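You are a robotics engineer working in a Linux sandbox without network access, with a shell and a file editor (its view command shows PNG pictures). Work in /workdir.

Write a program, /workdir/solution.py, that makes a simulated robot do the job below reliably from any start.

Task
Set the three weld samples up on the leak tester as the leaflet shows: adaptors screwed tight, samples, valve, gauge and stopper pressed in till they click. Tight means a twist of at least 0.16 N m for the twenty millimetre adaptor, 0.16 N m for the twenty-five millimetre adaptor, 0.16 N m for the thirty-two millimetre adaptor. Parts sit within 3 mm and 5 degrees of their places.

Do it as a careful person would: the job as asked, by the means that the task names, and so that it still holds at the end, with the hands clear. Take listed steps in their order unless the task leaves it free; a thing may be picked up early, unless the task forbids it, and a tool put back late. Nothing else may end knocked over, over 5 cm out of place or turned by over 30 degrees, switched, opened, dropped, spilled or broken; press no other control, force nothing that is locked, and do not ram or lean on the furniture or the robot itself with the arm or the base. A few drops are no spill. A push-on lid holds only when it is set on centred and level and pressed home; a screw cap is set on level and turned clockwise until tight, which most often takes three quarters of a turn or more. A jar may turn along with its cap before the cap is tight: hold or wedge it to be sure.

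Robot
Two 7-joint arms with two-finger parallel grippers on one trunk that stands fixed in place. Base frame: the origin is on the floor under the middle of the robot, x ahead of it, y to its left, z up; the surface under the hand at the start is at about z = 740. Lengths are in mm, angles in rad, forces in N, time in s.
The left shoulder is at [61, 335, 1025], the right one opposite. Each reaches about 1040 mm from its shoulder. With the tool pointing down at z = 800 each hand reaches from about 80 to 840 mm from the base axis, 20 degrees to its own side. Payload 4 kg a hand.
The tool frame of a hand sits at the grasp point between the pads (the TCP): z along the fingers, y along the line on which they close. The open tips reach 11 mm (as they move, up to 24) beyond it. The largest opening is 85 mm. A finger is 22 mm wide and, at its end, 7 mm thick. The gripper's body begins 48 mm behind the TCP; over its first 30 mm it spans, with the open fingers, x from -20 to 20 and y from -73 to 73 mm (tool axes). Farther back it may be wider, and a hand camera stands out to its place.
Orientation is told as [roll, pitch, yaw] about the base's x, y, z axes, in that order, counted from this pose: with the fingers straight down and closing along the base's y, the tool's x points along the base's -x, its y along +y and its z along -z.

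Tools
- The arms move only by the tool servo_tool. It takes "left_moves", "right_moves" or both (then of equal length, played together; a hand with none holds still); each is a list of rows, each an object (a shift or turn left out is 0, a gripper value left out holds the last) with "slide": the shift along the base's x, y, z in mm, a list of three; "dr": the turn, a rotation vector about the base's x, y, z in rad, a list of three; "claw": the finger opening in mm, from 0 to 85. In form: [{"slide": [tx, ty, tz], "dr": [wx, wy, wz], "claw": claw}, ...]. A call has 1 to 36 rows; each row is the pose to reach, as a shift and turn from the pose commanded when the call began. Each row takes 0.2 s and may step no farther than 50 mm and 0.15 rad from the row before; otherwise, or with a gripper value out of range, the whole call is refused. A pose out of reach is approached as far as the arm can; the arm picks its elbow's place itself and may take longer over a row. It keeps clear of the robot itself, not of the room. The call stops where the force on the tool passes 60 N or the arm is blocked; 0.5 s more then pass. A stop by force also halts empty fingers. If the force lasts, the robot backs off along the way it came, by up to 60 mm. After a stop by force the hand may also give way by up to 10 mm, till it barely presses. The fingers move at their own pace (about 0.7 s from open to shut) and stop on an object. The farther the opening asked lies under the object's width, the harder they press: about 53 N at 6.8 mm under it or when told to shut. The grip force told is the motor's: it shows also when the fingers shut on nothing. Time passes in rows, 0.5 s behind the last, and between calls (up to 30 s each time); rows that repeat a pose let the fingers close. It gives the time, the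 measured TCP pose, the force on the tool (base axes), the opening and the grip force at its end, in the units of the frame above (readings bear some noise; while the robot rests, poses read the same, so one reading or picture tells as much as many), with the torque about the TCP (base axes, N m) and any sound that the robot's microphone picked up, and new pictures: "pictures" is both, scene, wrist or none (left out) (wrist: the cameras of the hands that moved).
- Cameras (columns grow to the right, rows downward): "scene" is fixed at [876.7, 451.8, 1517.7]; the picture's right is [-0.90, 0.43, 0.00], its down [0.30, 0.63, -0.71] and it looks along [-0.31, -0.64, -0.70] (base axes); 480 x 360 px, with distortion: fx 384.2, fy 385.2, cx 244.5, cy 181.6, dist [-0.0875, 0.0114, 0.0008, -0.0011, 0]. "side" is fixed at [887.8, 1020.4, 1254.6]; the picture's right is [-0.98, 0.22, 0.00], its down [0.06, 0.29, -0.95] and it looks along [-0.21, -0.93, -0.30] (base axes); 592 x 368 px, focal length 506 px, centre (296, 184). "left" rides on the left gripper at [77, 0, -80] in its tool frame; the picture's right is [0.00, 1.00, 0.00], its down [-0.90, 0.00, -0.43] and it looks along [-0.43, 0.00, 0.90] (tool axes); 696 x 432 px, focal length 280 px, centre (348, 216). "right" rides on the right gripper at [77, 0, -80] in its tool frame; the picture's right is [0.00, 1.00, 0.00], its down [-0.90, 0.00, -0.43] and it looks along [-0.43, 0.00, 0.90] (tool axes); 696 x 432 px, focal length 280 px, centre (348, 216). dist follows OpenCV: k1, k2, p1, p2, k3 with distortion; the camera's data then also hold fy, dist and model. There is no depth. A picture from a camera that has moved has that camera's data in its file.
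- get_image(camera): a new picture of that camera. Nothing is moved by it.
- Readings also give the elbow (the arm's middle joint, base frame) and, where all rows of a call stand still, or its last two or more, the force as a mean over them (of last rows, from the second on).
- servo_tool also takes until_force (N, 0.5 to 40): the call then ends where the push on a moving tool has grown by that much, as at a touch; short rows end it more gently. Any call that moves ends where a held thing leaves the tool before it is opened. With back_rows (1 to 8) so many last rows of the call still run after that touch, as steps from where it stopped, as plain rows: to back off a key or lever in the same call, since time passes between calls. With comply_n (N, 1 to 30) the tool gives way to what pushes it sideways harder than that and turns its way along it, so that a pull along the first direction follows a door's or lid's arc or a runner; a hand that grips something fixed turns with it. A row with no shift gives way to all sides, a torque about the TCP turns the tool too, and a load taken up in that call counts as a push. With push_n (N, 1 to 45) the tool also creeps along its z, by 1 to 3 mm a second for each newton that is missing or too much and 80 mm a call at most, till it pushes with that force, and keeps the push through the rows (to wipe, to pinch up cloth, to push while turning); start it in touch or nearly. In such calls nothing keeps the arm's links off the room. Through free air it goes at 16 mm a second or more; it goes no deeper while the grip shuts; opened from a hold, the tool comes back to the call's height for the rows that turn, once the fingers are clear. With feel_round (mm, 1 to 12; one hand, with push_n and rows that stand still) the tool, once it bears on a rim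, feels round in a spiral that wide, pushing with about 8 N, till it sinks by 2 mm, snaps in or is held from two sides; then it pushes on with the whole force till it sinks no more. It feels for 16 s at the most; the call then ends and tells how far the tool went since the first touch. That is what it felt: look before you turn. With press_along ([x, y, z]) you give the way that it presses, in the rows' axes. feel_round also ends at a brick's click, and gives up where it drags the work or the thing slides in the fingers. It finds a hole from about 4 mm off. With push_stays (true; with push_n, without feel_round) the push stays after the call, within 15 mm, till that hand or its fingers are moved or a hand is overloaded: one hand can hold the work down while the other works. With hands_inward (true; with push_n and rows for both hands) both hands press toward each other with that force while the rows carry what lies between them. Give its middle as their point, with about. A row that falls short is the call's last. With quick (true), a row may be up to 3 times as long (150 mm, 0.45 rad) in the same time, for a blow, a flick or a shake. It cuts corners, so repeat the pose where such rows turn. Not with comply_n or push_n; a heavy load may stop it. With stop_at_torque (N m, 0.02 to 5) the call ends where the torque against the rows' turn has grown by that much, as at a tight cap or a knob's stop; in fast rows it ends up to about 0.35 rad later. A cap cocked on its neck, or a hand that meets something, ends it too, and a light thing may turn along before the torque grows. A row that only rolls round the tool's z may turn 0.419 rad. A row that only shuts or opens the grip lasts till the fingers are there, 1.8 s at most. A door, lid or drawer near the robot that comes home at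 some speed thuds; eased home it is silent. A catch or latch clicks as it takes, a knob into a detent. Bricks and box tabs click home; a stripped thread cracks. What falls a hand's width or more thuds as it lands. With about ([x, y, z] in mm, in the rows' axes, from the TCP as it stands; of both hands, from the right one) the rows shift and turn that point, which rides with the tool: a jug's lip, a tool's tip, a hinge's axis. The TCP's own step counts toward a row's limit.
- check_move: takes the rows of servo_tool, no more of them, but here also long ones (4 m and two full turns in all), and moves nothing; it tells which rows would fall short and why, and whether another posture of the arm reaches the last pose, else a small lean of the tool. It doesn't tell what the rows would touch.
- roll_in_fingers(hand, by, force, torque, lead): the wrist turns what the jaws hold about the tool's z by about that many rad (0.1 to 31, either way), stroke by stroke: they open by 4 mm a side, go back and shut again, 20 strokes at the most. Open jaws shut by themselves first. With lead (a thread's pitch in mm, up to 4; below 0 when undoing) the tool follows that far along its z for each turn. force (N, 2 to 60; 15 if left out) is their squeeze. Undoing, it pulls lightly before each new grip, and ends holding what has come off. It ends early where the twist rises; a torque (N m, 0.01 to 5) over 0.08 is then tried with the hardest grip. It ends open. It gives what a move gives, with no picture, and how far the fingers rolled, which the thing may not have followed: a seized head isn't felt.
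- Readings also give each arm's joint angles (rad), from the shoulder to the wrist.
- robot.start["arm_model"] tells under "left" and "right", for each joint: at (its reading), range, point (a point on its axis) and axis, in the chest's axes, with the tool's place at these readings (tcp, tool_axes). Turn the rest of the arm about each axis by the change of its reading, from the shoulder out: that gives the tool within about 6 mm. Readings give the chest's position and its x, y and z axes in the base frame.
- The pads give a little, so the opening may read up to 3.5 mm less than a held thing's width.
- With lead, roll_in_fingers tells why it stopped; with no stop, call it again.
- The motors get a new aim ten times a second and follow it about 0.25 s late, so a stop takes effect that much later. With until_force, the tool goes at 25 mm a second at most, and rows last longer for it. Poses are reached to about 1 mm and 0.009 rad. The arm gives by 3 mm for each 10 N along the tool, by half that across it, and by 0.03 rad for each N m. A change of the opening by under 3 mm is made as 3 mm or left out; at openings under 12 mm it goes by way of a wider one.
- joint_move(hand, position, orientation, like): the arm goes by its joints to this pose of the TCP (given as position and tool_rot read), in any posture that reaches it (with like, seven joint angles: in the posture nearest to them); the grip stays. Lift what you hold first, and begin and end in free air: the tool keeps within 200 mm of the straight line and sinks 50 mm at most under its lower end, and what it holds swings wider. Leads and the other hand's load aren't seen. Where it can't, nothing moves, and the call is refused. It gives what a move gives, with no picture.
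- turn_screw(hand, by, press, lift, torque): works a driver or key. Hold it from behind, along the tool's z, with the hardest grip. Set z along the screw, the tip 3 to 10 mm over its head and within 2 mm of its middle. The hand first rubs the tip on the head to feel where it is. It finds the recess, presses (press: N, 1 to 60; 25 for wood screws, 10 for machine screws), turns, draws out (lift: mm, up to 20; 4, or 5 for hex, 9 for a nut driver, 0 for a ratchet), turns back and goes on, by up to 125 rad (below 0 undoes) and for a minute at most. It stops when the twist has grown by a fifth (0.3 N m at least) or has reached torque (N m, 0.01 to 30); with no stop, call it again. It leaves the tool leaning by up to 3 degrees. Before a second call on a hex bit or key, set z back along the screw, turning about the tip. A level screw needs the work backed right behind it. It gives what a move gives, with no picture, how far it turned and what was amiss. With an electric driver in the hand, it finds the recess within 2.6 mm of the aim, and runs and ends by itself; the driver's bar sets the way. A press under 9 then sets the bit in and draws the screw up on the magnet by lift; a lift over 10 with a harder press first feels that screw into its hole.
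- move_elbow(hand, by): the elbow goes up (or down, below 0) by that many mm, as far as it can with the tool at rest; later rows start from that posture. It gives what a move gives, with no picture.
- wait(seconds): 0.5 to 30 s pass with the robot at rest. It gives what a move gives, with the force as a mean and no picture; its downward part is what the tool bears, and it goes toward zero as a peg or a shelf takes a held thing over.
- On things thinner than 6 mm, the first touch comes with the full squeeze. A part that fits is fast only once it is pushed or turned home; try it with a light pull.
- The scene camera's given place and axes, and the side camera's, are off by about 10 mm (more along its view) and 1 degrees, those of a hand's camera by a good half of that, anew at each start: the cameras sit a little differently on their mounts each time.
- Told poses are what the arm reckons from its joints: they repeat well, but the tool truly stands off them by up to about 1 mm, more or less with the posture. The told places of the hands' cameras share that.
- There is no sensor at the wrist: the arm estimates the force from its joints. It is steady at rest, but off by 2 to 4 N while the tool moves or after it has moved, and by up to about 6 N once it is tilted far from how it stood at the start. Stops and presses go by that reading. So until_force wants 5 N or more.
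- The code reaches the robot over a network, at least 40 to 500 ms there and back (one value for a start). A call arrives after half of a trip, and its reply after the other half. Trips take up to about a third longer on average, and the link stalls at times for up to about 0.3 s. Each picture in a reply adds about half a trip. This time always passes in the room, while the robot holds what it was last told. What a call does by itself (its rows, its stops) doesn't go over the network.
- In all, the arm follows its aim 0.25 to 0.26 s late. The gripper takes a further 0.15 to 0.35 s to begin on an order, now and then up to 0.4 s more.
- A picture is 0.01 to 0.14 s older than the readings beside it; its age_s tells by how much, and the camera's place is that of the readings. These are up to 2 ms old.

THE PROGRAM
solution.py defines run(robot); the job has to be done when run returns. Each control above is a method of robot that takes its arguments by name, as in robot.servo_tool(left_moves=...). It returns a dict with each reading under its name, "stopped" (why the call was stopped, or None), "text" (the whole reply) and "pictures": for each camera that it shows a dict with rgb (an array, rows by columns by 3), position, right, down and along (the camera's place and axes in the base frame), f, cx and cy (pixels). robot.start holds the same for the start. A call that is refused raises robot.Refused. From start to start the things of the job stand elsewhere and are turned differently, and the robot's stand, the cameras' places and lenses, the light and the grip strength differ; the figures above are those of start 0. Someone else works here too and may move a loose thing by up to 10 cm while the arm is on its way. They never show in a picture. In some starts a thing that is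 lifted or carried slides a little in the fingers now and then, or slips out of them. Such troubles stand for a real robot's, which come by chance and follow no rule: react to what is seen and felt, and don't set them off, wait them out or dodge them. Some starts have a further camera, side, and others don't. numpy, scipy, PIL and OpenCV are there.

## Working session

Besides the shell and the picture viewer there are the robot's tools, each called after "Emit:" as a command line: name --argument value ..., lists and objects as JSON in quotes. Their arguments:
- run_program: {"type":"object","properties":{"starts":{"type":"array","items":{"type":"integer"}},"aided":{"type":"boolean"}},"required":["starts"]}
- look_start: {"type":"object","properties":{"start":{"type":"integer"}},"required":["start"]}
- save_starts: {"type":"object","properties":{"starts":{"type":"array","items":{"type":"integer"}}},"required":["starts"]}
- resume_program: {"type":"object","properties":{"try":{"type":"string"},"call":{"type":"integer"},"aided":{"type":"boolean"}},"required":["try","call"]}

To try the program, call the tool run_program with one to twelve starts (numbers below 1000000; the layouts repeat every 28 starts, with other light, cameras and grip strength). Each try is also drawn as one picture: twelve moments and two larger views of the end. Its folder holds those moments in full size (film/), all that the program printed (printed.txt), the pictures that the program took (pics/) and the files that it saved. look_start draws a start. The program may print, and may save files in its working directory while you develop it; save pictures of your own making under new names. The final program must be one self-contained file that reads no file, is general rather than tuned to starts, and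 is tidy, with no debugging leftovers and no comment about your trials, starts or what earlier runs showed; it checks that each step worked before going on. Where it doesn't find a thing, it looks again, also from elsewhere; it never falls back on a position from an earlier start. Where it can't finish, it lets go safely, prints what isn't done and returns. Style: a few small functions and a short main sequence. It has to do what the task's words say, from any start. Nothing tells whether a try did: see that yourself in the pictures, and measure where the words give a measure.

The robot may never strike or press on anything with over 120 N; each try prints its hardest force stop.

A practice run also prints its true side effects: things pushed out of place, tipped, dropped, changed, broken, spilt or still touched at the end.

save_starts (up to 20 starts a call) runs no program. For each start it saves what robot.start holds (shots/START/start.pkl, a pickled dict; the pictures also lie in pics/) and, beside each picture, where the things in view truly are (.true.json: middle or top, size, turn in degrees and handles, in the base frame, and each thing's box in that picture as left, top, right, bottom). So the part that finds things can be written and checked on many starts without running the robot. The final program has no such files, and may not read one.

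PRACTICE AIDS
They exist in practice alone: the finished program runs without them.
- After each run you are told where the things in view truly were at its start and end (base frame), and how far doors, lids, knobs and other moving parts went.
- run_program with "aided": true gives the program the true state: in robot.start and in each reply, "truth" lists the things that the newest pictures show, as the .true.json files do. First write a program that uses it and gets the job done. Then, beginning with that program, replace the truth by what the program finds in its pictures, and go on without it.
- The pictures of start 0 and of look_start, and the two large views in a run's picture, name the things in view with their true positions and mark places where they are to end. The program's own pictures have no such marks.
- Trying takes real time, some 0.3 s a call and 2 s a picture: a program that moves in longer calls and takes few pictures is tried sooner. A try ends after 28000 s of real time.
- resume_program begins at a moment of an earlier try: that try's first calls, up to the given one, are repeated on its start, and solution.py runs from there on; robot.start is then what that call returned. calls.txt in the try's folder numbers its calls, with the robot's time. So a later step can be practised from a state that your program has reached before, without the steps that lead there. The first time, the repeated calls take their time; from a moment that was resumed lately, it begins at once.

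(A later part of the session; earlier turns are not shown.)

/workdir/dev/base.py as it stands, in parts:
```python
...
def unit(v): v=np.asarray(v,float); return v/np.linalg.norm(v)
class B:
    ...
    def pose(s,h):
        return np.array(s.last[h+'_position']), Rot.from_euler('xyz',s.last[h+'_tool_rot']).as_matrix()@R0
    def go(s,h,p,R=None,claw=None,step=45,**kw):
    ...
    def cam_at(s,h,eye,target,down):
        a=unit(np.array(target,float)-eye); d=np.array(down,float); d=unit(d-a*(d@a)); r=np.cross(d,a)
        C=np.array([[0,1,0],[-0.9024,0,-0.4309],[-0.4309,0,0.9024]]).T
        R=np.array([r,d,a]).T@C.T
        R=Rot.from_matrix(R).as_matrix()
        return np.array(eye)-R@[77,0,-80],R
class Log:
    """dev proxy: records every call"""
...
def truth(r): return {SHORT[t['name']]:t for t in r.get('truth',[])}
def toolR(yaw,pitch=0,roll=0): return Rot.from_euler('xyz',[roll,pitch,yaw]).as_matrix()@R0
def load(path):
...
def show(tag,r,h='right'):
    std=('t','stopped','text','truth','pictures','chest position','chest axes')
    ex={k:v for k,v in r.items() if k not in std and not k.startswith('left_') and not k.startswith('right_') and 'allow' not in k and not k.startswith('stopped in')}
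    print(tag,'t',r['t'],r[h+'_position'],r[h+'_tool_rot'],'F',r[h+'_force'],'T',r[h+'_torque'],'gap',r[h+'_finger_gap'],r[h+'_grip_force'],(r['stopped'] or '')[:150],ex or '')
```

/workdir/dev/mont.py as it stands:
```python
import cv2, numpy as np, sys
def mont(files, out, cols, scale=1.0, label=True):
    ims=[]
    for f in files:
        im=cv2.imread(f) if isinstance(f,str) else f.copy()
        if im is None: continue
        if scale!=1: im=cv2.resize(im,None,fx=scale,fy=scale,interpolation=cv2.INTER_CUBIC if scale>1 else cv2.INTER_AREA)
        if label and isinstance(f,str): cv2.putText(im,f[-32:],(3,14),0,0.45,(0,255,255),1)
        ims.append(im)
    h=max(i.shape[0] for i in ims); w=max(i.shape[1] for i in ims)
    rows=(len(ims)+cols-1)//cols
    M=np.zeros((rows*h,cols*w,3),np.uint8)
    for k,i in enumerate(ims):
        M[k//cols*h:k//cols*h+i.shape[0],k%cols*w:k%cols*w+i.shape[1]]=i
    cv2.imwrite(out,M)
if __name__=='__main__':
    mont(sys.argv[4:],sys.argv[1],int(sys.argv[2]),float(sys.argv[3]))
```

```bash
cd /workdir; cat $(ls -d runs/* | tail -1)/printed.txt | cut -c1-420
```

```text
    s32 ([611.0, 290.0, 760.0], -4.0, 85)
pre t 310.1 [576.3, 291.7, 769.0] [-0.002, 0.784, 3.068] F [-0.9, 2.3, 2.6] T [-0.23, -0.02, -0.16] gap 60.5 0.0  
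[0.321, 0.873, 0.333, 2.354, 0.206, -0.864, -0.337]
grip t 311.6 [575.4, 291.0, 769.1] [-0.002, 0.784, 3.068] F [0.4, 2.2, 1.5] T [-0.19, 0.18, -0.22] gap 40.9 56.4  
    s32 ([613.0, 290.0, 859.0], -66.0, 85)
[4.34310870e-17 1.04876532e-17 1.00000000e+00]
    s32 ([521.0, -115.0, 874.0], 172.0, 1)
above t 324.3 [514.3, -115.2, 891.0] [0.007, -0.701, -0.005] F [0.9, 1.7, -1.0] T [0.01, 0.17, -0.07] gap 40.9 56.4  
    s32 ([520.0, -116.0, 854.0], 172.0, 1)
[0.768, 0.792, -0.478, 1.56, 1.311, 0.976, 1.203]
touch t 330.4 [514.2, -115.6, 871.8] [0.006, -0.7, -0.003] F [2.3, 1.9, 1.8] T [-0.21, 0.44, -0.11] gap 40.9 56.0 stopped in row 25 (left hand): the force on the tool changed by as much as was asked; the commanded pose now lies on the row's line, as far along as t 
    s32 ([520.0, -116.0, 835.0], 172.0, 1)
push t 332.4 [514.2, -115.6, 871.7] [0.005, -0.701, -0.002] F [1.5, 3.1, 5.9] T [-0.24, 0.44, -0.11] gap 40.9 56.4  
    s32 ([521.0, -116.0, 835.0], 172.0, 1)
push t 334.3 [514.1, -115.6, 871.6] [0.003, -0.705, -0.002] F [0.4, 4.2, 10.1] T [-0.19, 0.46, -0.08] gap 40.9 56.0  
    s32 ([520.0, -116.0, 834.0], 172.0, 1)
push t 336.3 [513.9, -115.6, 871.4] [0.003, -0.707, -0.002] F [-0.6, 5.3, 14.2] T [-0.14, 0.47, -0.09] gap 40.9 55.9  
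    s32 ([520.0, -116.0, 834.0], 172.0, 1)
push t 338.3 [513.8, -115.6, 871.3] [0.005, -0.708, 0.0] F [-1.5, 6.3, 18.4] T [-0.05, 0.52, -0.08] gap 40.9 55.9  
    s32 ([520.0, -116.0, 834.0], 172.0, 1)
push t 340.3 [513.7, -115.8, 871.2] [0.005, -0.71, 0.0] F [-2.6, 7.4, 22.4] T [0.02, 0.53, -0.08] gap 40.9 56.3  
    s32 ([520.0, -116.0, 834.0], 172.0, 1)
push t 342.3 [513.8, -115.7, 871.1] [0.005, -0.712, 0.0] F [-3.1, 8.0, 25.2] T [0.06, 0.55, -0.07] gap 40.9 55.5  
    s32 ([520.0, -116.0, 834.0], 172.0, 1)
back t 344.1 [514.1, -115.7, 871.2] [0.007, -0.709, -0.002] F [-1.3, 6.3, 18.3] T [-0.03, 0.51, -0.09] gap 40.9 56.6  
    s32 ([521.0, -116.0, 834.0], 172.0, 1)
open t 346.7 [513.6, -115.7, 871.6] [0.005, -0.709, -0.002] F [1.9, 1.5, 0.7] T [-0.19, 0.38, -0.24] gap 65.5 0.0  
    s32 ([520.0, -115.0, 835.0], 172.0, 0)
    s32 ([520.0, -115.0, 835.0], 172.0, 0)
```

```bash
cd /workdir; cat > dev/t3.py <<'E'
import sys; sys.path.insert(0,'dev')
from base import *; from mont import mont
L=load('runs/006_start6/log.pkl')
ims=[]
for k,(n,kw,r) in enumerate(L):
    if n=='get_image': ims.append(r['pictures']['left']['rgb'][...,::-1])
    else:
        t=[l for l in r['text'].split('\n') if not l.startswith(('left_','right_','chest','t:'))]
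        if t: print(k,t)
mont([ims[i] for i in (0,1,2,3,4,-1)],'dev/m.png',3,0.9)
print(r.keys())
E
python3 dev/t3.py; ls runs/006_start6/film
```

```text
0 ["right joints allow a turn about the tool's z of: [0.349, -6.283]"]
1 ["right joints allow a turn about the tool's z of: [1.571, -5.76]"]
2 ["left joints allow a turn about the tool's z of: [2.618, -5.76]"]
3 ["left joints allow a turn about the tool's z of: [4.014, -4.189]"]
4 ["left joints allow a turn about the tool's z of: [4.887, -4.887]"]
6 ["left joints allow a turn about the tool's z of: [5.236, -5.236]"]
7 ["left joints allow a turn about the tool's z of: [5.236, -5.236]"]
8 ["left joints allow a turn about the tool's z of: [5.061, -5.061]"]
10 ["left joints allow a turn about the tool's z of: [4.363, -4.014]"]
11 ["left joints allow a turn about the tool's z of: [2.967, -5.236]"]
12 ["left joints allow a turn about the tool's z of: [1.396, -6.283]"]
13 ["left joints allow a turn about the tool's z of: [1.745, -5.934]"]
15 ["left joints allow a turn about the tool's z of: [1.745, -5.934]"]
17 ["left joints allow a turn about the tool's z of: [1.92, -5.934]", "stopped in row 25 (left hand): the force on the tool changed by as much as was asked; the commanded pose now lies on the row's line, as far along as the tool got"]
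19 ["left joints allow a turn about the tool's z of: [1.92, -5.934]"]
21 ["left joints allow a turn about the tool's z of: [1.92, -5.934]"]
23 ["left joints allow a turn about the tool's z of: [1.92, -5.934]"]
25 ["left joints allow a turn about the tool's z of: [1.92, -5.934]"]
27 ["left joints allow a turn about the tool's z of: [1.92, -5.934]"]
29 ["left joints allow a turn about the tool's z of: [1.92, -5.934]"]
31 ["left joints allow a turn about the tool's z of: [1.92, -5.934]"]
33 ["left joints allow a turn about the tool's z of: [1.92, -5.934]"]
35 ["left joints allow a turn about the tool's z of: [1.92, -5.061]"]
dict_keys(['stopped', 'text', 'taken', 'truth', 'pictures'])
00_0s.png
01_11s.png
02_39s.png
03_109s.png
04_125s.png
05_146s.png
06_154s.png
07_225s.png
08_268s.png
09_310s.png
10_330s.png
11_348s.png
```

View /workdir/dev/m.png

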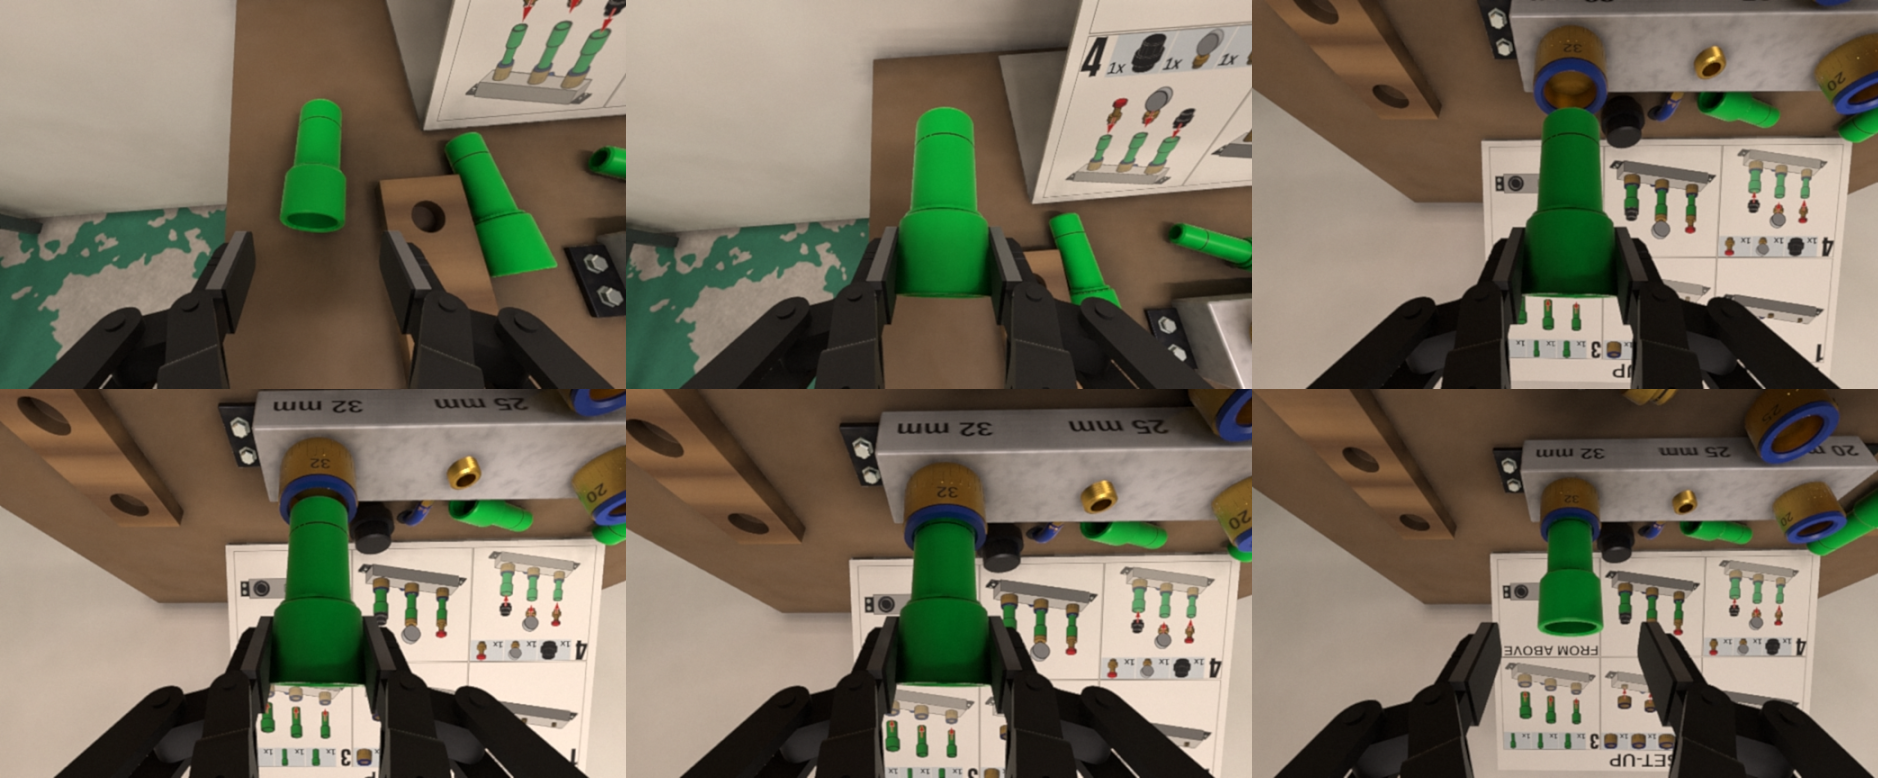

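```bash
cd /workdir; sed -n '60,68p' runs/006_start6/calls.txt; cat dev/base.py > solution.py; cat >> solution.py <<'E'
def run(robot):
    robot=Log(robot); b=B(robot); h='left'
    def S(tag,**kw):
        b.last=robot.servo_tool(**kw); show(tag,b.last,h); return b.last
    def tr(n):
        r=robot.get_image(camera=h); t=truth(r).get(n); print('   ',n,t and (t['centre'],t['yaw'],t['tilt']))
    for f in (20,30,38,45):
        S('push%d'%f,left_moves=[{}]*8,push_n=f,press_along=[0,0,-1]); 
    tr('s32')
    S('pull',left_moves=[{'slide':[0,0,k]} for k in range(1,9)],until_force=8); tr('s32')
E
```

```text
60 323.3 s get_image
61 324.3 s servo_tool
62 324.6 s get_image
63 330.4 s servo_tool
64 330.6 s get_image
65 332.4 s servo_tool
66 332.5 s get_image
67 334.3 s servo_tool
68 334.5 s get_image
```

Emit:
resume_program --try "006_start6" --call 63 --aided true

```text
start 6: the program ran to its end; ended at 344 s after 7 calls; force stops 0; side effects: lt adaptor32 is still touched; picture: runs/007_start6/film.png
truly, at the start (base frame, mm): twenty millimetre adaptor middle [386.0, 94.0, 756.0], turned -20.0 degrees; twenty millimetre weld sample middle [585.0, 43.0, 754.0], turned 82.0 degrees; bleed valve middle [343.0, -45.0, 755.0], turned 40.0 degrees; twenty-five millimetre adaptor middle [471.0, 26.0, 756.0], turned 96.0 degrees; twenty-five millimetre weld sample middle [576.0, 176.0, 756.0], turned 74.0 degrees; pressure gauge middle [429.0, -94.0, 755.0], turned -25.0 degrees; thirty-two millimetre adaptor middle [368.0, -181.0, 756.0], turned -94.0 degrees; thirty-two millimetre weld sample middle [611.0, 290.0, 760.0], turned -4.0 degrees; blanking stopper middle [597.0, -65.0, 760.0], turned 154.0 degrees; leaflet middle [740.0, -7.0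, 873.0], turned -89.0 degrees
truly, at the end (base frame, mm): twenty millimetre adaptor middle [520.0, 65.0, 790.0], turned -120.0 degrees; twenty millimetre weld sample middle [585.0, 43.0, 754.0], turned 82.0 degrees; bleed valve middle [343.0, -45.0, 755.0], turned 40.0 degrees; twenty-five millimetre adaptor middle [471.0, 26.0, 756.0], turned 96.0 degrees; twenty-five millimetre weld sample middle [576.0, 176.0, 756.0], turned 74.0 degrees; pressure gauge middle [429.0, -94.0, 755.0], turned -25.0 degrees; thirty-two millimetre adaptor middle [520.0, -115.0, 790.0], turned -93.0 degrees; thirty-two millimetre weld sample middle [603.0, 291.0, 760.0], turned -47.0 degrees; blanking stopper middle [597.0, -65.0, 760.0], turned 154.0 degrees; leaflet middle [740.0, -7.0, 873.0], turned -89.0 degrees
push20 t 334.3 [514.2, -116.1, 830.8] [0.005, -0.712, -0.003] F [-2.9, 4.7, 13.7] T [-0.24, 0.18, -0.27] gap 30.5 1.2  
push30 t 336.6 [516.1, -124.5, 828.2] [-0.038, -0.729, 0.014] F [0.6, -1.3, 25.8] T [-0.57, 0.12, -0.53] gap 29.7 5.1  
push38 t 339.5 [520.1, -132.9, 822.7] [-0.056, -0.738, 0.028] F [7.7, -14.2, 37.1] T [-0.4, -0.03, -0.03] gap 31.9 11.9  
push45 t 342.3 [519.8, -133.5, 824.0] [-0.061, -0.744, 0.031] F [-0.4, 2.0, 2.0] T [-0.05, -0.01, -0.19] gap 30.0 0.1 stopped in row 8 (left hand): the arm was blocked; the commanded pose is now the measured one {'stops so far': 1}
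    s32 ([603.0, 291.0, 760.0], -47.0, 85)
pull t 343.8 [520.4, -131.8, 824.7] [-0.059, -0.745, 0.031] F [1.1, 3.8, 3.3] T [-0.09, 0.22, -0.18] gap 30.8 0.1 stopped in row 1 (left hand): the held thing left the tool; the commanded pose is now the measured one {'stops so far': 1}
    s32 ([603.0, 291.0, 760.0], -47.0, 85)
```

```bash
cd /workdir; ls runs/007_start6 runs/007_start6/film runs/007_start6/pics | tr '\n' ' '; paste <(sed -n '46,66p' runs/006_start6/calls.txt) <(sed -n '46,66p' runs/007_start6/calls.txt); python3 dev/mont.py dev/m.png 4 0.8 runs/007_start6/film/*
```

```text
runs/007_start6: calls.txt film film.png log.pkl pics printed.txt solution.py  runs/007_start6/film: 00_294s.png 01_294s.png 02_310s.png 03_310s.png 04_310s.png 05_310s.png 06_332s.png 07_332s.png 08_332s.png 09_332s.png 10_344s.png 11_344s.png  runs/007_start6/pics: 086_left.json 086_left.png 088_left.json 088_left.png 46 296.3 s servo_tool	46 296.3 s servo_tool
47 299.6 s servo_tool	47 299.6 s servo_tool
48 303.2 s servo_tool	48 303.2 s servo_tool
49 306.1 s servo_tool	49 306.1 s servo_tool
50 308.7 s servo_tool	50 308.7 s servo_tool
51 308.9 s get_image	51 308.9 s get_image
52 310.1 s servo_tool	52 310.1 s servo_tool
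53 311.6 s servo_tool	53 311.6 s servo_tool
54 313.0 s servo_tool	54 312.9 s servo_tool
55 313.2 s get_image	55 313.1 s get_image
56 315.7 s servo_tool	56 316.2 s servo_tool
57 318.6 s servo_tool	57 319.9 s servo_tool
58 321.4 s servo_tool	58 322.7 s servo_tool
59 323.1 s servo_tool	59 324.4 s servo_tool
60 323.3 s get_image	60 324.6 s get_image
61 324.3 s servo_tool	61 325.6 s servo_tool
62 324.6 s get_image	62 325.8 s get_image
63 330.4 s servo_tool	63 332.0 s servo_tool
64 330.6 s get_image	64 334.3 s servo_tool
65 332.4 s servo_tool	65 336.6 s servo_tool
66 332.5 s get_image	66 339.5 s servo_tool
```

View /workdir/dev/m.png

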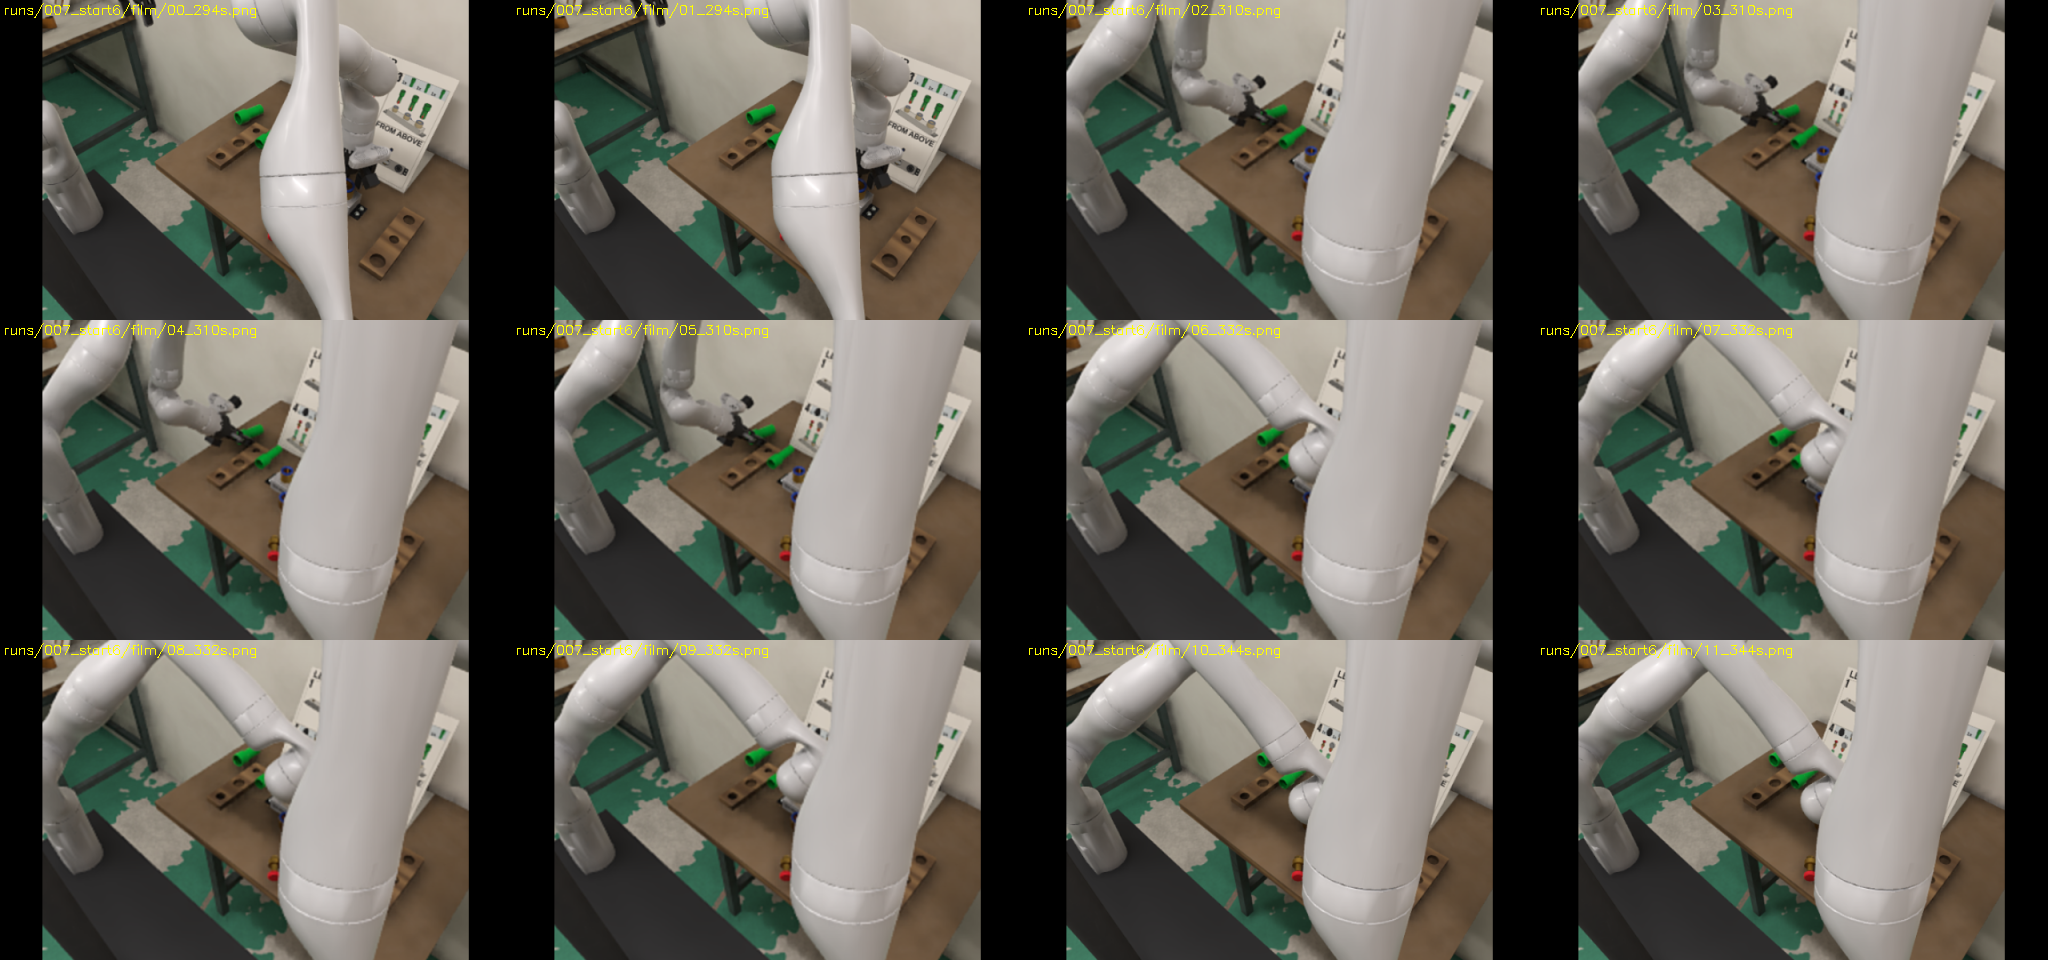

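```bash
cd /workdir; cat dev/base.py > solution.py; cat >> solution.py <<'E'
def ax(az,tilt): az,t=np.radians([az,tilt]); return np.array([np.cos(az)*np.sin(t),np.sin(az)*np.sin(t),np.cos(t)])
def run(robot):
    robot=Log(robot); b=B(robot); h='left'
    def S(tag,**kw):
        b.last=robot.servo_tool(**kw); show(tag,b.last,h); return b.last
    def tr(n):
        r=robot.get_image(camera=h); t=truth(r).get(n); print('   ',n,t and (t['centre'],t['yaw'],t['tilt']))
    b.go('right',[400,-450,1000])
    a=ax(176,85); c=np.array([611,290,760.]); g=c+a*29
    n=unit(np.array([0,0,-1])+a*a[2]); th=np.radians(40)
    z=-a*np.cos(th)+n*np.sin(th); y=unit(np.cross(a,n)); x=np.cross(y,z)
    if x[2]<0: x,y=-x,-y
    R=np.array([x,y,z]).T; p=g-9*z
    b.go(h,[500,290,950],toolR(1.5),claw=60)
    b.go(h,[500,290,900],toolR(3.0))
    b.go(h,p-60*z,R)
    b.go(h,p,R)
    S('grip',left_moves=[{'claw':30}]*2)
    inh=R.T@(c-45*a-p); 
    b.go(h,p+[0,0,100],R)
    b.go(h,[450,200,930],toolR(3.0))
    b.go(h,[450,100,930],toolR(1.5))
    b.go(h,[450,0,930],toolR(0))
    R2=toolR(0,-th)
    b.go(h,np.array([520.3,-115,830])-R2@inh,R2)
    b.go(h,np.array([520.3,-115,810])-R2@inh,R2); show('above',b.last,h); tr('s32')
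    if b.last['left_finger_gap']<38: return
    S('touch',left_moves=[{'slide':[0,0,-k]} for k in range(1,28)],until_force=8); tr('s32')
    for f in (20,30,38,45):
        S('push%d'%f,left_moves=[{}]*8,push_n=f,press_along=[0,0,-1]); 
    tr('s32')
    S('pull',left_moves=[{'slide':[0,0,k]} for k in range(1,9)],until_force=6); tr('s32')
    S('open',left_moves=[{'claw':65}]*2)
    b.go(h,b.pose(h)[0]-60*R2[:,2],R2); tr('s32')
    b.go(h,[500,-65,950],toolR(0),claw=52)
    b.go(h,[597,-65,950],toolR(0.0))
    b.go(h,[597,-65,850],toolR(0.0))
    b.go(h,[597,-65,783],toolR(0.0))
    S('grip',left_moves=[{'claw':20}]*2)
    b.go(h,[597,-65,940],toolR(0.0)); tr('sto')
    b.go(h,[520.3,-115,940],toolR(0.0))
    b.go(h,[520.3,-115,927],toolR(0.0)); show('above',b.last,h); tr('sto')
    if b.last['left_finger_gap']<25: return
    S('touch',left_moves=[{'slide':[0,0,-k]} for k in range(1,22)],until_force=8); tr('sto')
    for f in (20,30,38,45):
        S('push%d'%f,left_moves=[{}]*8,push_n=f); 
    tr('sto'); tr('s32')
    S('pull',left_moves=[{'slide':[0,0,k]} for k in range(1,9)],until_force=6); tr('sto')
    S('open',left_moves=[{'claw':65}]*2)
    b.go(h,b.pose(h)[0]+[0,0,60]); tr('sto')
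E
```

```text
(no output)
```

Emit:
resume_program --try "005_start6" --call 46 --aided true

```text
start 6: the program ran to its end; ended at 380 s after 48 calls; force stops 0; side effects: none; picture: runs/008_start6/film.png
truly, at the start (base frame, mm): twenty millimetre adaptor middle [386.0, 94.0, 756.0], turned -20.0 degrees; twenty millimetre weld sample middle [585.0, 43.0, 754.0], turned 82.0 degrees; bleed valve middle [343.0, -45.0, 755.0], turned 40.0 degrees; twenty-five millimetre adaptor middle [471.0, 26.0, 756.0], turned 96.0 degrees; twenty-five millimetre weld sample middle [576.0, 176.0, 756.0], turned 74.0 degrees; pressure gauge middle [429.0, -94.0, 755.0], turned -25.0 degrees; thirty-two millimetre adaptor middle [368.0, -181.0, 756.0], turned -94.0 degrees; thirty-two millimetre weld sample middle [611.0, 290.0, 760.0], turned -4.0 degrees; blanking stopper middle [597.0, -65.0, 760.0], turned 154.0 degrees; leaflet middle [740.0, -7.0, 873.0], turned -89.0 degrees
truly, at the end (base frame, mm): twenty millimetre adaptor middle [520.0, 65.0, 790.0], turned -120.0 degrees; twenty millimetre weld sample middle [585.0, 43.0, 754.0], turned 82.0 degrees; bleed valve middle [343.0, -45.0, 755.0], turned 40.0 degrees; twenty-five millimetre adaptor middle [471.0, 26.0, 756.0], turned 96.0 degrees; twenty-five millimetre weld sample middle [576.0, 176.0, 756.0], turned 74.0 degrees; pressure gauge middle [429.0, -94.0, 755.0], turned -25.0 degrees; thirty-two millimetre adaptor middle [520.0, -115.0, 790.0], turned -93.0 degrees; thirty-two millimetre weld sample middle [520.0, -115.0, 833.0], turned 177.0 degrees; blanking stopper middle [520.0, -115.0, 887.0], turned 154.0 degrees; leaflet middle [740.0, -7.0, 873.0], turned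 -89.0 degrees
 as was asked; the commanded pose now lies on the row's line, as far along as t 
    s32 ([520.0, -115.0, 835.0], 177.0, 0)
push20 t 333.8 [513.7, -115.0, 870.1] [0.002, -0.702, 0.002] F [-5.1, 7.1, 19.5] T [0.13, 0.45, -0.05] gap 41.2 57.2  
push30 t 336.1 [513.7, -115.0, 869.9] [0.0, -0.707, 0.004] F [-6.9, 8.7, 29.3] T [0.23, 0.43, -0.02] gap 41.2 56.8  
push38 t 338.4 [513.4, -114.6, 869.0] [-0.004, -0.719, 0.011] F [-9.7, 11.0, 37.6] T [0.31, 0.39, 0.15] gap 41.2 57.0  {'heard': 'snap'}
push45 t 340.7 [513.4, -114.7, 868.9] [-0.003, -0.723, 0.011] F [-11.6, 12.9, 44.6] T [0.39, 0.42, 0.21] gap 41.2 57.0  
    s32 ([520.0, -115.0, 833.0], 177.0, 0)
pull t 343.2 [513.4, -114.6, 868.9] [-0.003, -0.721, 0.011] F [-8.9, 9.9, 33.3] T [0.23, 0.22, 0.2] gap 41.2 57.6  
    s32 ([520.0, -115.0, 833.0], 177.0, 0)
open t 346.1 [513.3, -114.5, 868.9] [-0.005, -0.723, 0.01] F [1.9, 0.7, 1.8] T [-0.11, 0.38, 0.03] gap 65.5 0.1  
    s32 ([520.0, -115.0, 833.0], 177.0, 0)
grip t 354.7 [596.1, -64.5, 783.0] [0.005, 0.0, -0.003] F [0.7, 1.7, -2.4] T [-0.24, 0.21, -0.09] gap 41.2 60.9  
    sto ([598.0, -66.0, 918.0], 154.0, 0)
above t 358.6 [519.5, -115.3, 927.5] [0.002, 0.003, -0.002] F [-0.4, 1.6, -2.4] T [-0.21, -0.03, 0.0] gap 41.2 61.4  
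    sto ([521.0, -115.0, 904.0], 154.0, 0)
touch t 364.0 [519.6, -114.6, 910.5] [0.002, 0.003, 0.0] F [-0.6, 1.5, 0.4] T [-0.21, 0.01, -0.02] gap 41.2 60.7 stopped in row 21 (left hand): the force on the tool changed by as much as was asked; the commanded pose now lies on the row's line, as far along as t 
    sto ([520.0, -115.0, 888.0], 154.0, 0)
push20 t 366.6 [519.5, -114.8, 910.2] [-0.002, -0.002, 0.0] F [-4.4, 6.4, 20.0] T [-0.02, 0.18, 0.0] gap 41.2 60.7  
push30 t 368.8 [519.3, -114.6, 909.6] [0.002, -0.007, 0.002] F [-5.5, 9.1, 29.3] T [0.01, 0.27, -0.09] gap 41.2 61.0  {'heard': 'snap'}
push38 t 371.1 [519.3, -114.6, 909.5] [-0.002, -0.011, 0.002] F [-7.1, 10.9, 37.2] T [0.05, 0.27, -0.09] gap 41.2 60.7  
push45 t 373.4 [519.3, -114.5, 908.5] [-0.007, -0.014, 0.005] F [-8.9, 13.2, 44.0] T [0.0, 0.26, 0.13] gap 41.2 60.6  
    sto ([520.0, -115.0, 887.0], 154.0, 0)
    s32 ([520.0, -115.0, 833.0], 177.0, 0)
pull t 376.3 [519.3, -114.4, 908.5] [-0.005, -0.011, 0.004] F [-6.7, 10.5, 33.5] T [-0.11, 0.18, 0.1] gap 41.2 60.9  
    sto ([520.0, -115.0, 887.0], 154.0, 0)
open t 378.9 [519.1, -114.3, 908.6] [-0.005, -0.011, 0.005] F [0.5, 1.4, 0.0] T [-0.29, 0.11, 0.02] gap 65.2 0.1  
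    sto ([520.0, -115.0, 887.0], 154.0, 0)
```

```bash
cd /workdir; cat $(ls -d runs/* | tail -1)/printed.txt | cut -c1-320 | head -24
```

```text
grip t 311.3 [576.4, 291.4, 769.3] [-0.002, 0.785, 3.068] F [0.9, -1.5, 1.3] T [0.1, 0.25, 0.19] gap 41.2 56.7  
above t 325.1 [514.4, -115.2, 891.1] [-0.004, -0.695, 0.007] F [2.9, 1.5, -0.5] T [-0.11, 0.26, -0.13] gap 41.2 56.9  
    s32 ([521.0, -115.0, 855.0], 177.0, 1)
touch t 331.2 [513.8, -114.7, 870.4] [-0.002, -0.696, 0.003] F [2.1, 1.3, 2.8] T [-0.07, 0.45, 0.05] gap 41.2 56.7 stopped in row 25 (left hand): the force on the tool changed by as much as was asked; the commanded pose now lies on the row's line, as far along as t 
    s32 ([520.0, -115.0, 835.0], 177.0, 0)
push20 t 333.8 [513.7, -115.0, 870.1] [0.002, -0.702, 0.002] F [-5.1, 7.1, 19.5] T [0.13, 0.45, -0.05] gap 41.2 57.2  
push30 t 336.1 [513.7, -115.0, 869.9] [0.0, -0.707, 0.004] F [-6.9, 8.7, 29.3] T [0.23, 0.43, -0.02] gap 41.2 56.8  
push38 t 338.4 [513.4, -114.6, 869.0] [-0.004, -0.719, 0.011] F [-9.7, 11.0, 37.6] T [0.31, 0.39, 0.15] gap 41.2 57.0  {'heard': 'snap'}
push45 t 340.7 [513.4, -114.7, 868.9] [-0.003, -0.723, 0.011] F [-11.6, 12.9, 44.6] T [0.39, 0.42, 0.21] gap 41.2 57.0  
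    s32 ([520.0, -115.0, 833.0], 177.0, 0)
pull t 343.2 [513.4, -114.6, 868.9] [-0.003, -0.721, 0.011] F [-8.9, 9.9, 33.3] T [0.23, 0.22, 0.2] gap 41.2 57.6  
    s32 ([520.0, -115.0, 833.0], 177.0, 0)
open t 346.1 [513.3, -114.5, 868.9] [-0.005, -0.723, 0.01] F [1.9, 0.7, 1.8] T [-0.11, 0.38, 0.03] gap 65.5 0.1  
    s32 ([520.0, -115.0, 833.0], 177.0, 0)
grip t 354.7 [596.1, -64.5, 783.0] [0.005, 0.0, -0.003] F [0.7, 1.7, -2.4] T [-0.24, 0.21, -0.09] gap 41.2 60.9  
    sto ([598.0, -66.0, 918.0], 154.0, 0)
above t 358.6 [519.5, -115.3, 927.5] [0.002, 0.003, -0.002] F [-0.4, 1.6, -2.4] T [-0.21, -0.03, 0.0] gap 41.2 61.4  
    sto ([521.0, -115.0, 904.0], 154.0, 0)
touch t 364.0 [519.6, -114.6, 910.5] [0.002, 0.003, 0.0] F [-0.6, 1.5, 0.4] T [-0.21, 0.01, -0.02] gap 41.2 60.7 stopped in row 21 (left hand): the force on the tool changed by as much as was asked; the commanded pose now lies on the row's line, as far along as t 
    sto ([520.0, -115.0, 888.0], 154.0, 0)
push20 t 366.6 [519.5, -114.8, 910.2] [-0.002, -0.002, 0.0] F [-4.4, 6.4, 20.0] T [-0.02, 0.18, 0.0] gap 41.2 60.7  
push30 t 368.8 [519.3, -114.6, 909.6] [0.002, -0.007, 0.002] F [-5.5, 9.1, 29.3] T [0.01, 0.27, -0.09] gap 41.2 61.0  {'heard': 'snap'}
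push38 t 371.1 [519.3, -114.6, 909.5] [-0.002, -0.011, 0.002] F [-7.1, 10.9, 37.2] T [0.05, 0.27, -0.09] gap 41.2 60.7  
push45 t 373.4 [519.3, -114.5, 908.5] [-0.007, -0.014, 0.005] F [-8.9, 13.2, 44.0] T [0.0, 0.26, 0.13] gap 41.2 60.6  
```

```bash
cd /workdir; cat > dev/t4.py <<'E'
import sys; sys.path.insert(0,'dev')
from base import *
np.set_printoptions(precision=2,suppress=True,linewidth=170)
S=pickle.load(open('shots/6/start.pkl','rb'))
def fk(m,q):
    R=np.eye(3); t=np.array([0,0,1024.8]); P=[];A=[]
    for i in range(7):
        p=np.array(m['point'][i]); a=unit(m['axis'][i])
        P.append(R@p+t); A.append(R@a)
        Ri=Rot.from_rotvec(a*(q[i]-m['at'][i])).as_matrix()
        t=R@(p-Ri@p)+t; R=R@Ri
    return R@m['tcp']+t,R@np.array(m['tool_axes']).T,np.array(P),np.array(A)
def follow(m,q,p1,R1,n=40):
    q=np.array(q); p0,Ra,_,_=fk(m,q); w=Rot.from_matrix(R1@Ra.T).as_rotvec()
    for k in list(range(1,n+1))+[n]*2:
        p,R,P,A=fk(m,q); pt=p0+(p1-p0)*k/n; Rt=Rot.from_rotvec(w*k/n).as_matrix()@Ra
        J=np.vstack([np.cross(A,p-P).T/1000,A.T]); e=np.r_[(pt-p)/1000,Rot.from_matrix(Rt@R.T).as_rotvec()]
        q=q+J.T@np.linalg.solve(J@J.T+1e-5*np.eye(6),e)
    return q
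def swivel(m,q):
    _,_,P,_=fk(m,q); s,e,w=P[1],P[3],P[5]; d=unit(w-s); up=unit(np.array([0,0,1])-d*d[2]); v=e-s
    return np.arctan2(v@np.cross(d,up),v@up)
for run,h,N in (('004_start6','right',34),('008_start6','left',40)):
    L=[e for e in load(f'runs/{run}/log.pkl') if 't' in e[2]]; m=S['arm_model'][h]
    for a,b in list(zip(L,L[1:]))[:N]:
        qa,qb=np.array(a[2][h+'_joint angles']),np.array(b[2][h+'_joint angles'])
        if abs(qa-qb).max()<0.1: continue
        p1,R1,_,_=fk(m,qb); q=follow(m,qa,p1,R1)
        print(qb,q-qb,'sw %.2f pred %.2f'%(swivel(m,qb),swivel(m,q)),'err',np.linalg.norm(p1-b[2][h+'_position']).round(1),'rows',len(b[1].get(h+'_moves',[])),'dt %.1f'%(b[2]['t']-a[2]['t']))
E
python3 dev/t4.py
```

```text
[ 0.17  0.71 -0.89  1.37  0.55  1.31  2.07] [-0.  0. -0. -0.  0.  0. -0.] sw 0.60 pred 0.60 err 1.1 rows 6 dt 2.7
[ 0.1   0.79 -1.07  1.36  0.68  1.38  2.77] [-0.    0.   -0.01 -0.    0.    0.   -0.  ] sw 0.76 pred 0.77 err 1.1 rows 6 dt 2.0
[ 0.12  1.36 -2.02  1.37  1.44  2.04  3.06] [-0.05 -0.49  0.8  -0.   -0.63 -0.6   0.31] sw 1.85 pred 0.91 err 0.8 rows 6 dt 2.3
[ 0.03  1.29 -1.58  1.41  1.29  1.62  1.69] [ 0.04  0.21 -0.32  0.    0.25  0.28 -0.05] sw 1.42 pred 1.81 err 0.7 rows 11 dt 2.9
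[ 0.17  1.12 -1.4   2.04  1.73  1.57  0.93] [-0.    0.   -0.   -0.    0.    0.01  0.  ] sw 1.14 pred 1.15 err 0.3 rows 5 dt 1.7
[ 0.42  1.19 -1.12  2.18  1.99  1.75  0.55] [-0.01  0.02 -0.03 -0.    0.01  0.03  0.01] sw 1.00 pred 1.04 err 0.7 rows 3 dt 1.5
[ 0.07  1.31 -1.58  1.12  0.95  1.82  1.86] [ 0.    0.01 -0.03  0.    0.02  0.01 -0.01] sw 1.47 pred 1.50 err 0.7 rows 10 dt 2.9
[-0.41  1.36 -1.75  1.89  1.28  1.07  1.64] [ 0.01  0.03 -0.03  0.    0.02  0.03 -0.01] sw 1.57 pred 1.61 err 0.4 rows 6 dt 2.1
[ 0.52  1.13 -1.04  1.03  1.03  1.98  1.78] [-0.03  0.07 -0.16 -0.    0.12  0.08 -0.05] sw 0.93 pred 1.10 err 0.8 rows 9 dt 2.6
[-0.14  0.93 -1.28  1.78  0.97  1.22  1.72] [-0.02  0.07 -0.09 -0.    0.07  0.08 -0.06] sw 0.95 pred 1.06 err 0.2 rows 5 dt 2.0
[ 0.26  0.86 -0.99  2.35  1.79  1.17  0.58] [ 0.   -0.01  0.01  0.    0.   -0.01 -0.  ] sw 0.71 pred 0.70 err 0.7 rows 5 dt 1.9
[-0.16  0.96 -1.34  1.77  0.99  1.27  1.7 ] [ 0.01 -0.03  0.04  0.   -0.03 -0.04  0.03] sw 1.00 pred 0.95 err 0.5 rows 5 dt 2.2
[-0.48  0.56 -0.87  1.65  0.45  1.15  1.14] [-0.01  0.01 -0.02 -0.    0.01  0.   -0.01] sw -0.48 pred -0.49 err 0.4 rows 11 dt 3.6
[-0.21  0.52 -0.43  1.73  0.26  0.95 -0.19] [ 0. -0.  0.  0. -0. -0.  0.] sw -0.24 pred -0.24 err 0.5 rows 11 dt 2.9
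[ 0.34  0.73  0.36  2.5   0.23 -0.87 -0.31] [ 0.01  0.    0.02  0.    0.01 -0.   -0.02] sw 0.22 pred 0.23 err 0.7 rows 6 dt 2.6
[ 0.32  0.87  0.33  2.35  0.21 -0.86 -0.34] [ 0.    0.    0.01  0.    0.   -0.   -0.01] sw 0.23 pred 0.24 err 0.4 rows 2 dt 1.1
[ 0.32  0.53  0.33  2.34  0.29 -0.52 -0.34] [ 0.01  0.    0.01  0.    0.01 -0.   -0.01] sw 0.15 pred 0.16 err 0.6 rows 3 dt 2.1
[ 0.19  0.38 -0.18  1.8   0.08  0.97 -0.27] [-0.06  0.01 -0.08 -0.    0.04  0.   -0.04] sw -0.08 pred -0.12 err 0.6 rows 6 dt 2.2
[ 0.17  0.52 -0.54  1.65  0.3   1.06  0.84] [-0.    0.   -0.01 -0.    0.    0.   -0.  ] sw -0.30 pred -0.30 err 0.7 rows 11 dt 2.9
[ 0.23  0.75 -0.88  1.42  0.58  1.25  1.98] [-0.    0.   -0.01 -0.    0.    0.   -0.  ] sw -0.61 pred -0.61 err 0.6 rows 11 dt 2.9
[ 0.77  0.76 -0.47  1.55  1.26  0.98  1.25] [-0.01  0.   -0.01 -0.    0.01  0.01 -0.  ] sw -0.34 pred -0.35 err 0.8 rows 6 dt 2.7
[ 0.82  0.75 -0.46  1.62  1.25  0.97  1.17] [-0.  0. -0. -0.  0.  0. -0.] sw -0.33 pred -0.33 err 0.4 rows 2 dt 1.1
[ 0.37  0.9  -0.89  1.05  0.66  1.45  2.04] [ 0.02 -0.02  0.07  0.   -0.06 -0.02  0.03] sw -0.72 pred -0.66 err 1.2 rows 5 dt 2.1
[ 0.47  1.09 -0.82  0.51  0.71  1.68  2.3 ] [-0.    0.   -0.01 -0.    0.01  0.   -0.  ] sw -0.78 pred -0.80 err 0.7 rows 3 dt 1.3
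[ 0.39  1.15 -0.83  0.78  0.75  1.42  2.19] [ 0.   -0.    0.02  0.   -0.02 -0.    0.01] sw -0.77 pred -0.76 err 0.6 rows 3 dt 1.3
[ 0.39  1.23 -0.79  0.84  0.77  1.31  2.18] [-0.    0.   -0.01 -0.    0.01  0.   -0.  ] sw -0.76 pred -0.77 err 0.4 rows 2 dt 1.1
[ 0.45  1.08 -0.81  0.57  0.69  1.64  2.29] [-0.    0.   -0.02 -0.    0.02  0.   -0.01] sw -0.76 pred -0.78 err 0.6 rows 4 dt 1.5
[ 0.51  1.01 -0.85  0.79  0.69  1.54  2.07] [ 0.01 -0.01  0.03  0.   -0.02 -0.01  0.01] sw -0.76 pred -0.73 err 0.7 rows 3 dt 1.6
[ 0.52  1.01 -0.83  0.76  0.67  1.57  2.08] [-0.  0. -0. -0.  0.  0. -0.] sw -0.74 pred -0.75 err 0.5 rows 2 dt 1.1
```

```bash
cd /workdir; cat dev/base.py > solution.py; cat >> solution.py <<'E'
def run(robot):
    robot=Log(robot); b=B(robot)
    def shot(h,p,R):
        b.go(h,p,R,pictures='wrist'); print(h,np.round(p),b.last[h+'_position'],b.last[h+'_joint angles'])
    b.go('right',[400,-330,1100],toolR(0))
    for p,R in [([450,100,1150],toolR(0)),([450,100,1150],toolR(1.5)),([450,100,1150],toolR(0.6,-0.5)),([500,100,1150],toolR(0,0,-0.5)),([560,150,1100],toolR(-0.5,-0.6))]:
        shot('left',p,R)
    b.go('left',[430,250,1100],toolR(0))
    b.go('right',[400,-200,1030],toolR(0))
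    p,R=b.cam_at('left',np.array([400,150,1110.]),[400,-200,1110],[0,0,1])
    b.go('left',p+[0,100,0],toolR(-1.57))
    shot('left',p,R)
    b.go('right',[400,-200,1030],toolR(-1.5708))
    for g in (85,50,25,0):
        b.last=robot.servo_tool(right_moves=[{'claw':g}]*2); b.last=robot.servo_tool(left_moves=[{}],pictures='wrist')
    t=b.last['t']; b.last=robot.servo_tool(right_moves=[{'dr':[0,0,-0.41*k]} for k in range(1,9)]); print('roll 8 rows',b.last['t']-t,b.last['right_joint angles'])
    t=b.last['t']; b.last=robot.servo_tool(right_moves=[{'dr':[0,0,0.41*k],'claw':40} for k in range(1,9)]); print('roll 8 rows',b.last['t']-t,b.last['right_joint angles'])
    b.go('left',[430,300,1100],toolR(-1.57)); b.go('left',[430,300,1100],toolR(0))
    q=np.array(b.last['right_joint angles']); print(q)
    t=b.last['t']; b.last=robot.joint_move(hand='right',position=[400,-200,1100],orientation=[0,0,0],like=[0.4,0.3,0,1.5,0,1.3,2.7]); print('jm',b.last['t']-t,b.last['right_joint angles'],b.last['right_position'])
    t=b.last['t']; b.last=robot.move_elbow(hand='right',by=-30); print('elbow',b.last['t']-t,b.last['right_joint angles'],b.last['right_elbow'])
    t=b.last['t']; b.last=robot.move_elbow(hand='right',by=100); print('elbow',b.last['t']-t,b.last['right_joint angles'],b.last['right_elbow'])
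    for p,R in [([400,-200,1150],toolR(0)),([400,-200,1150],toolR(-1.2,-0.5)),([400,-200,1150],toolR(-1.5,0,0.3))]:
        shot('right',p,R)
    t=b.last['t']; b.last=robot.joint_move(hand='right',position=[400,-200,1100],orientation=[0,0,1.5],like=[0.4,0.3,0,1.5,0,1.3,-2.0]); print('jm',b.last['t']-t,b.last['right_joint angles'],b.last['right_position'])
    shot('right',[400,-200,1150],toolR(2.5))
E
```

```text
(no output)
```

Emit:
run_program --starts '[0]' --aided true

```text
start 0: the program ran to its end; ended at 74 s after 31 calls; force stops 0; side effects: none; picture: runs/009_start0/film.png
truly, at the start (base frame, mm): twenty millimetre adaptor middle [499.0, -189.0, 756.0], turned 4.0 degrees; twenty millimetre weld sample middle [825.0, -77.0, 753.0], turned 29.0 degrees; bleed valve middle [578.0, -139.0, 755.0], turned 14.0 degrees; twenty-five millimetre adaptor middle [419.0, -172.0, 756.0], turned -26.0 degrees; twenty-five millimetre weld sample middle [644.0, 93.0, 756.0], turned 147.0 degrees; pressure gauge middle [632.0, -293.0, 755.0], turned -4.0 degrees; thirty-two millimetre adaptor middle [958.0, -117.0, 756.0], turned 11.0 degrees; thirty-two millimetre weld sample middle [582.0, -9.0, 760.0], turned 63.0 degrees; blanking stopper middle [359.0, -357.0, 760.0], turned -55.0 degrees; leaflet middle [784.0, -343.0, 873.0], turned -135.0 degrees
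truly, at the end (base frame, mm): twenty millimetre adaptor middle [499.0, -189.0, 756.0], turned 4.0 degrees; twenty millimetre weld sample middle [825.0, -77.0, 753.0], turned 29.0 degrees; bleed valve middle [578.0, -139.0, 755.0], turned 14.0 degrees; twenty-five millimetre adaptor middle [419.0, -172.0, 756.0], turned -26.0 degrees; twenty-five millimetre weld sample middle [644.0, 93.0, 756.0], turned 147.0 degrees; pressure gauge middle [632.0, -293.0, 755.0], turned -4.0 degrees; thirty-two millimetre adaptor middle [958.0, -117.0, 756.0], turned 11.0 degrees; thirty-two millimetre weld sample middle [582.0, -9.0, 760.0], turned 63.0 degrees; blanking stopper middle [359.0, -357.0, 760.0], turned -55.0 degrees
left [ 450  100 1150] [450.3, 99.8, 1149.0] [0.197, 0.394, -0.565, 1.094, 0.208, 1.707, 2.443]
left [ 450  100 1150] [449.8, 100.2, 1150.5] [0.36, 0.358, -0.278, 1.1, 0.096, 1.698, 1.035]
left [ 450  100 1150] [450.3, 100.1, 1151.0] [0.555, 0.26, -0.414, 1.361, 0.6, 1.536, 1.566]
left [ 500  100 1150] [499.7, 100.0, 1149.7] [-0.134, 0.361, -0.494, 1.246, -0.304, 1.415, 2.847]
left [ 560  150 1100] [560.2, 149.6, 1099.8] [-0.593, 0.291, -1.103, 1.691, 0.316, 0.721, 3.056]
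left [ 400.   45. 1145.] [399.8, 45.0, 1146.0] [-0.459, 1.532, -2.494, 1.927, 1.215, 1.276, 3.051]
roll 8 rows 3.4000000000000057 [1.388, 0.323, 1.346, 1.768, -0.323, 1.307, -1.679]
roll 8 rows 3.3999999999999986 [-0.396, 0.279, -0.963, 1.716, 0.239, 1.271, 0.951]
[-0.391  0.281 -0.958  1.714  0.237  1.272  0.946]
jm 5.899999999999999 [0.257, 0.126, -0.12, 1.553, 0.016, 1.463, 2.766] [400.2, -200.4, 1099.6]
elbow 3.200000000000003 [-0.597, 0.377, -1.363, 1.529, 0.37, 1.534, 2.377] [177.0, -422.0, 1417.9]
elbow 3.1999999999999957 [0.25, 0.126, -0.131, 1.552, 0.017, 1.463, 2.763] [112.0, -322.1, 1442.0]
right [ 400 -200 1150] [399.9, -200.3, 1150.9] [0.248, 0.12, -0.134, 1.395, 0.016, 1.623, 2.765]
right [ 400 -200 1150] [400.4, -199.9, 1149.4] [0.595, 0.195, -0.192, 1.429, 0.492, 1.717, 1.175]
right [ 400 -200 1150] [400.2, -200.3, 1149.9] [0.387, -0.087, -0.061, 1.653, 0.11, 1.295, 1.173]
jm 9.899999999999999 [0.367, 0.12, 0.003, 1.557, 0.003, 1.463, -2.004] [399.7, -200.1, 1099.8]
right [ 400 -200 1150] [400.7, -200.0, 1150.7] [0.3, 0.124, -0.075, 1.389, 0.014, 1.628, -1.014]
```

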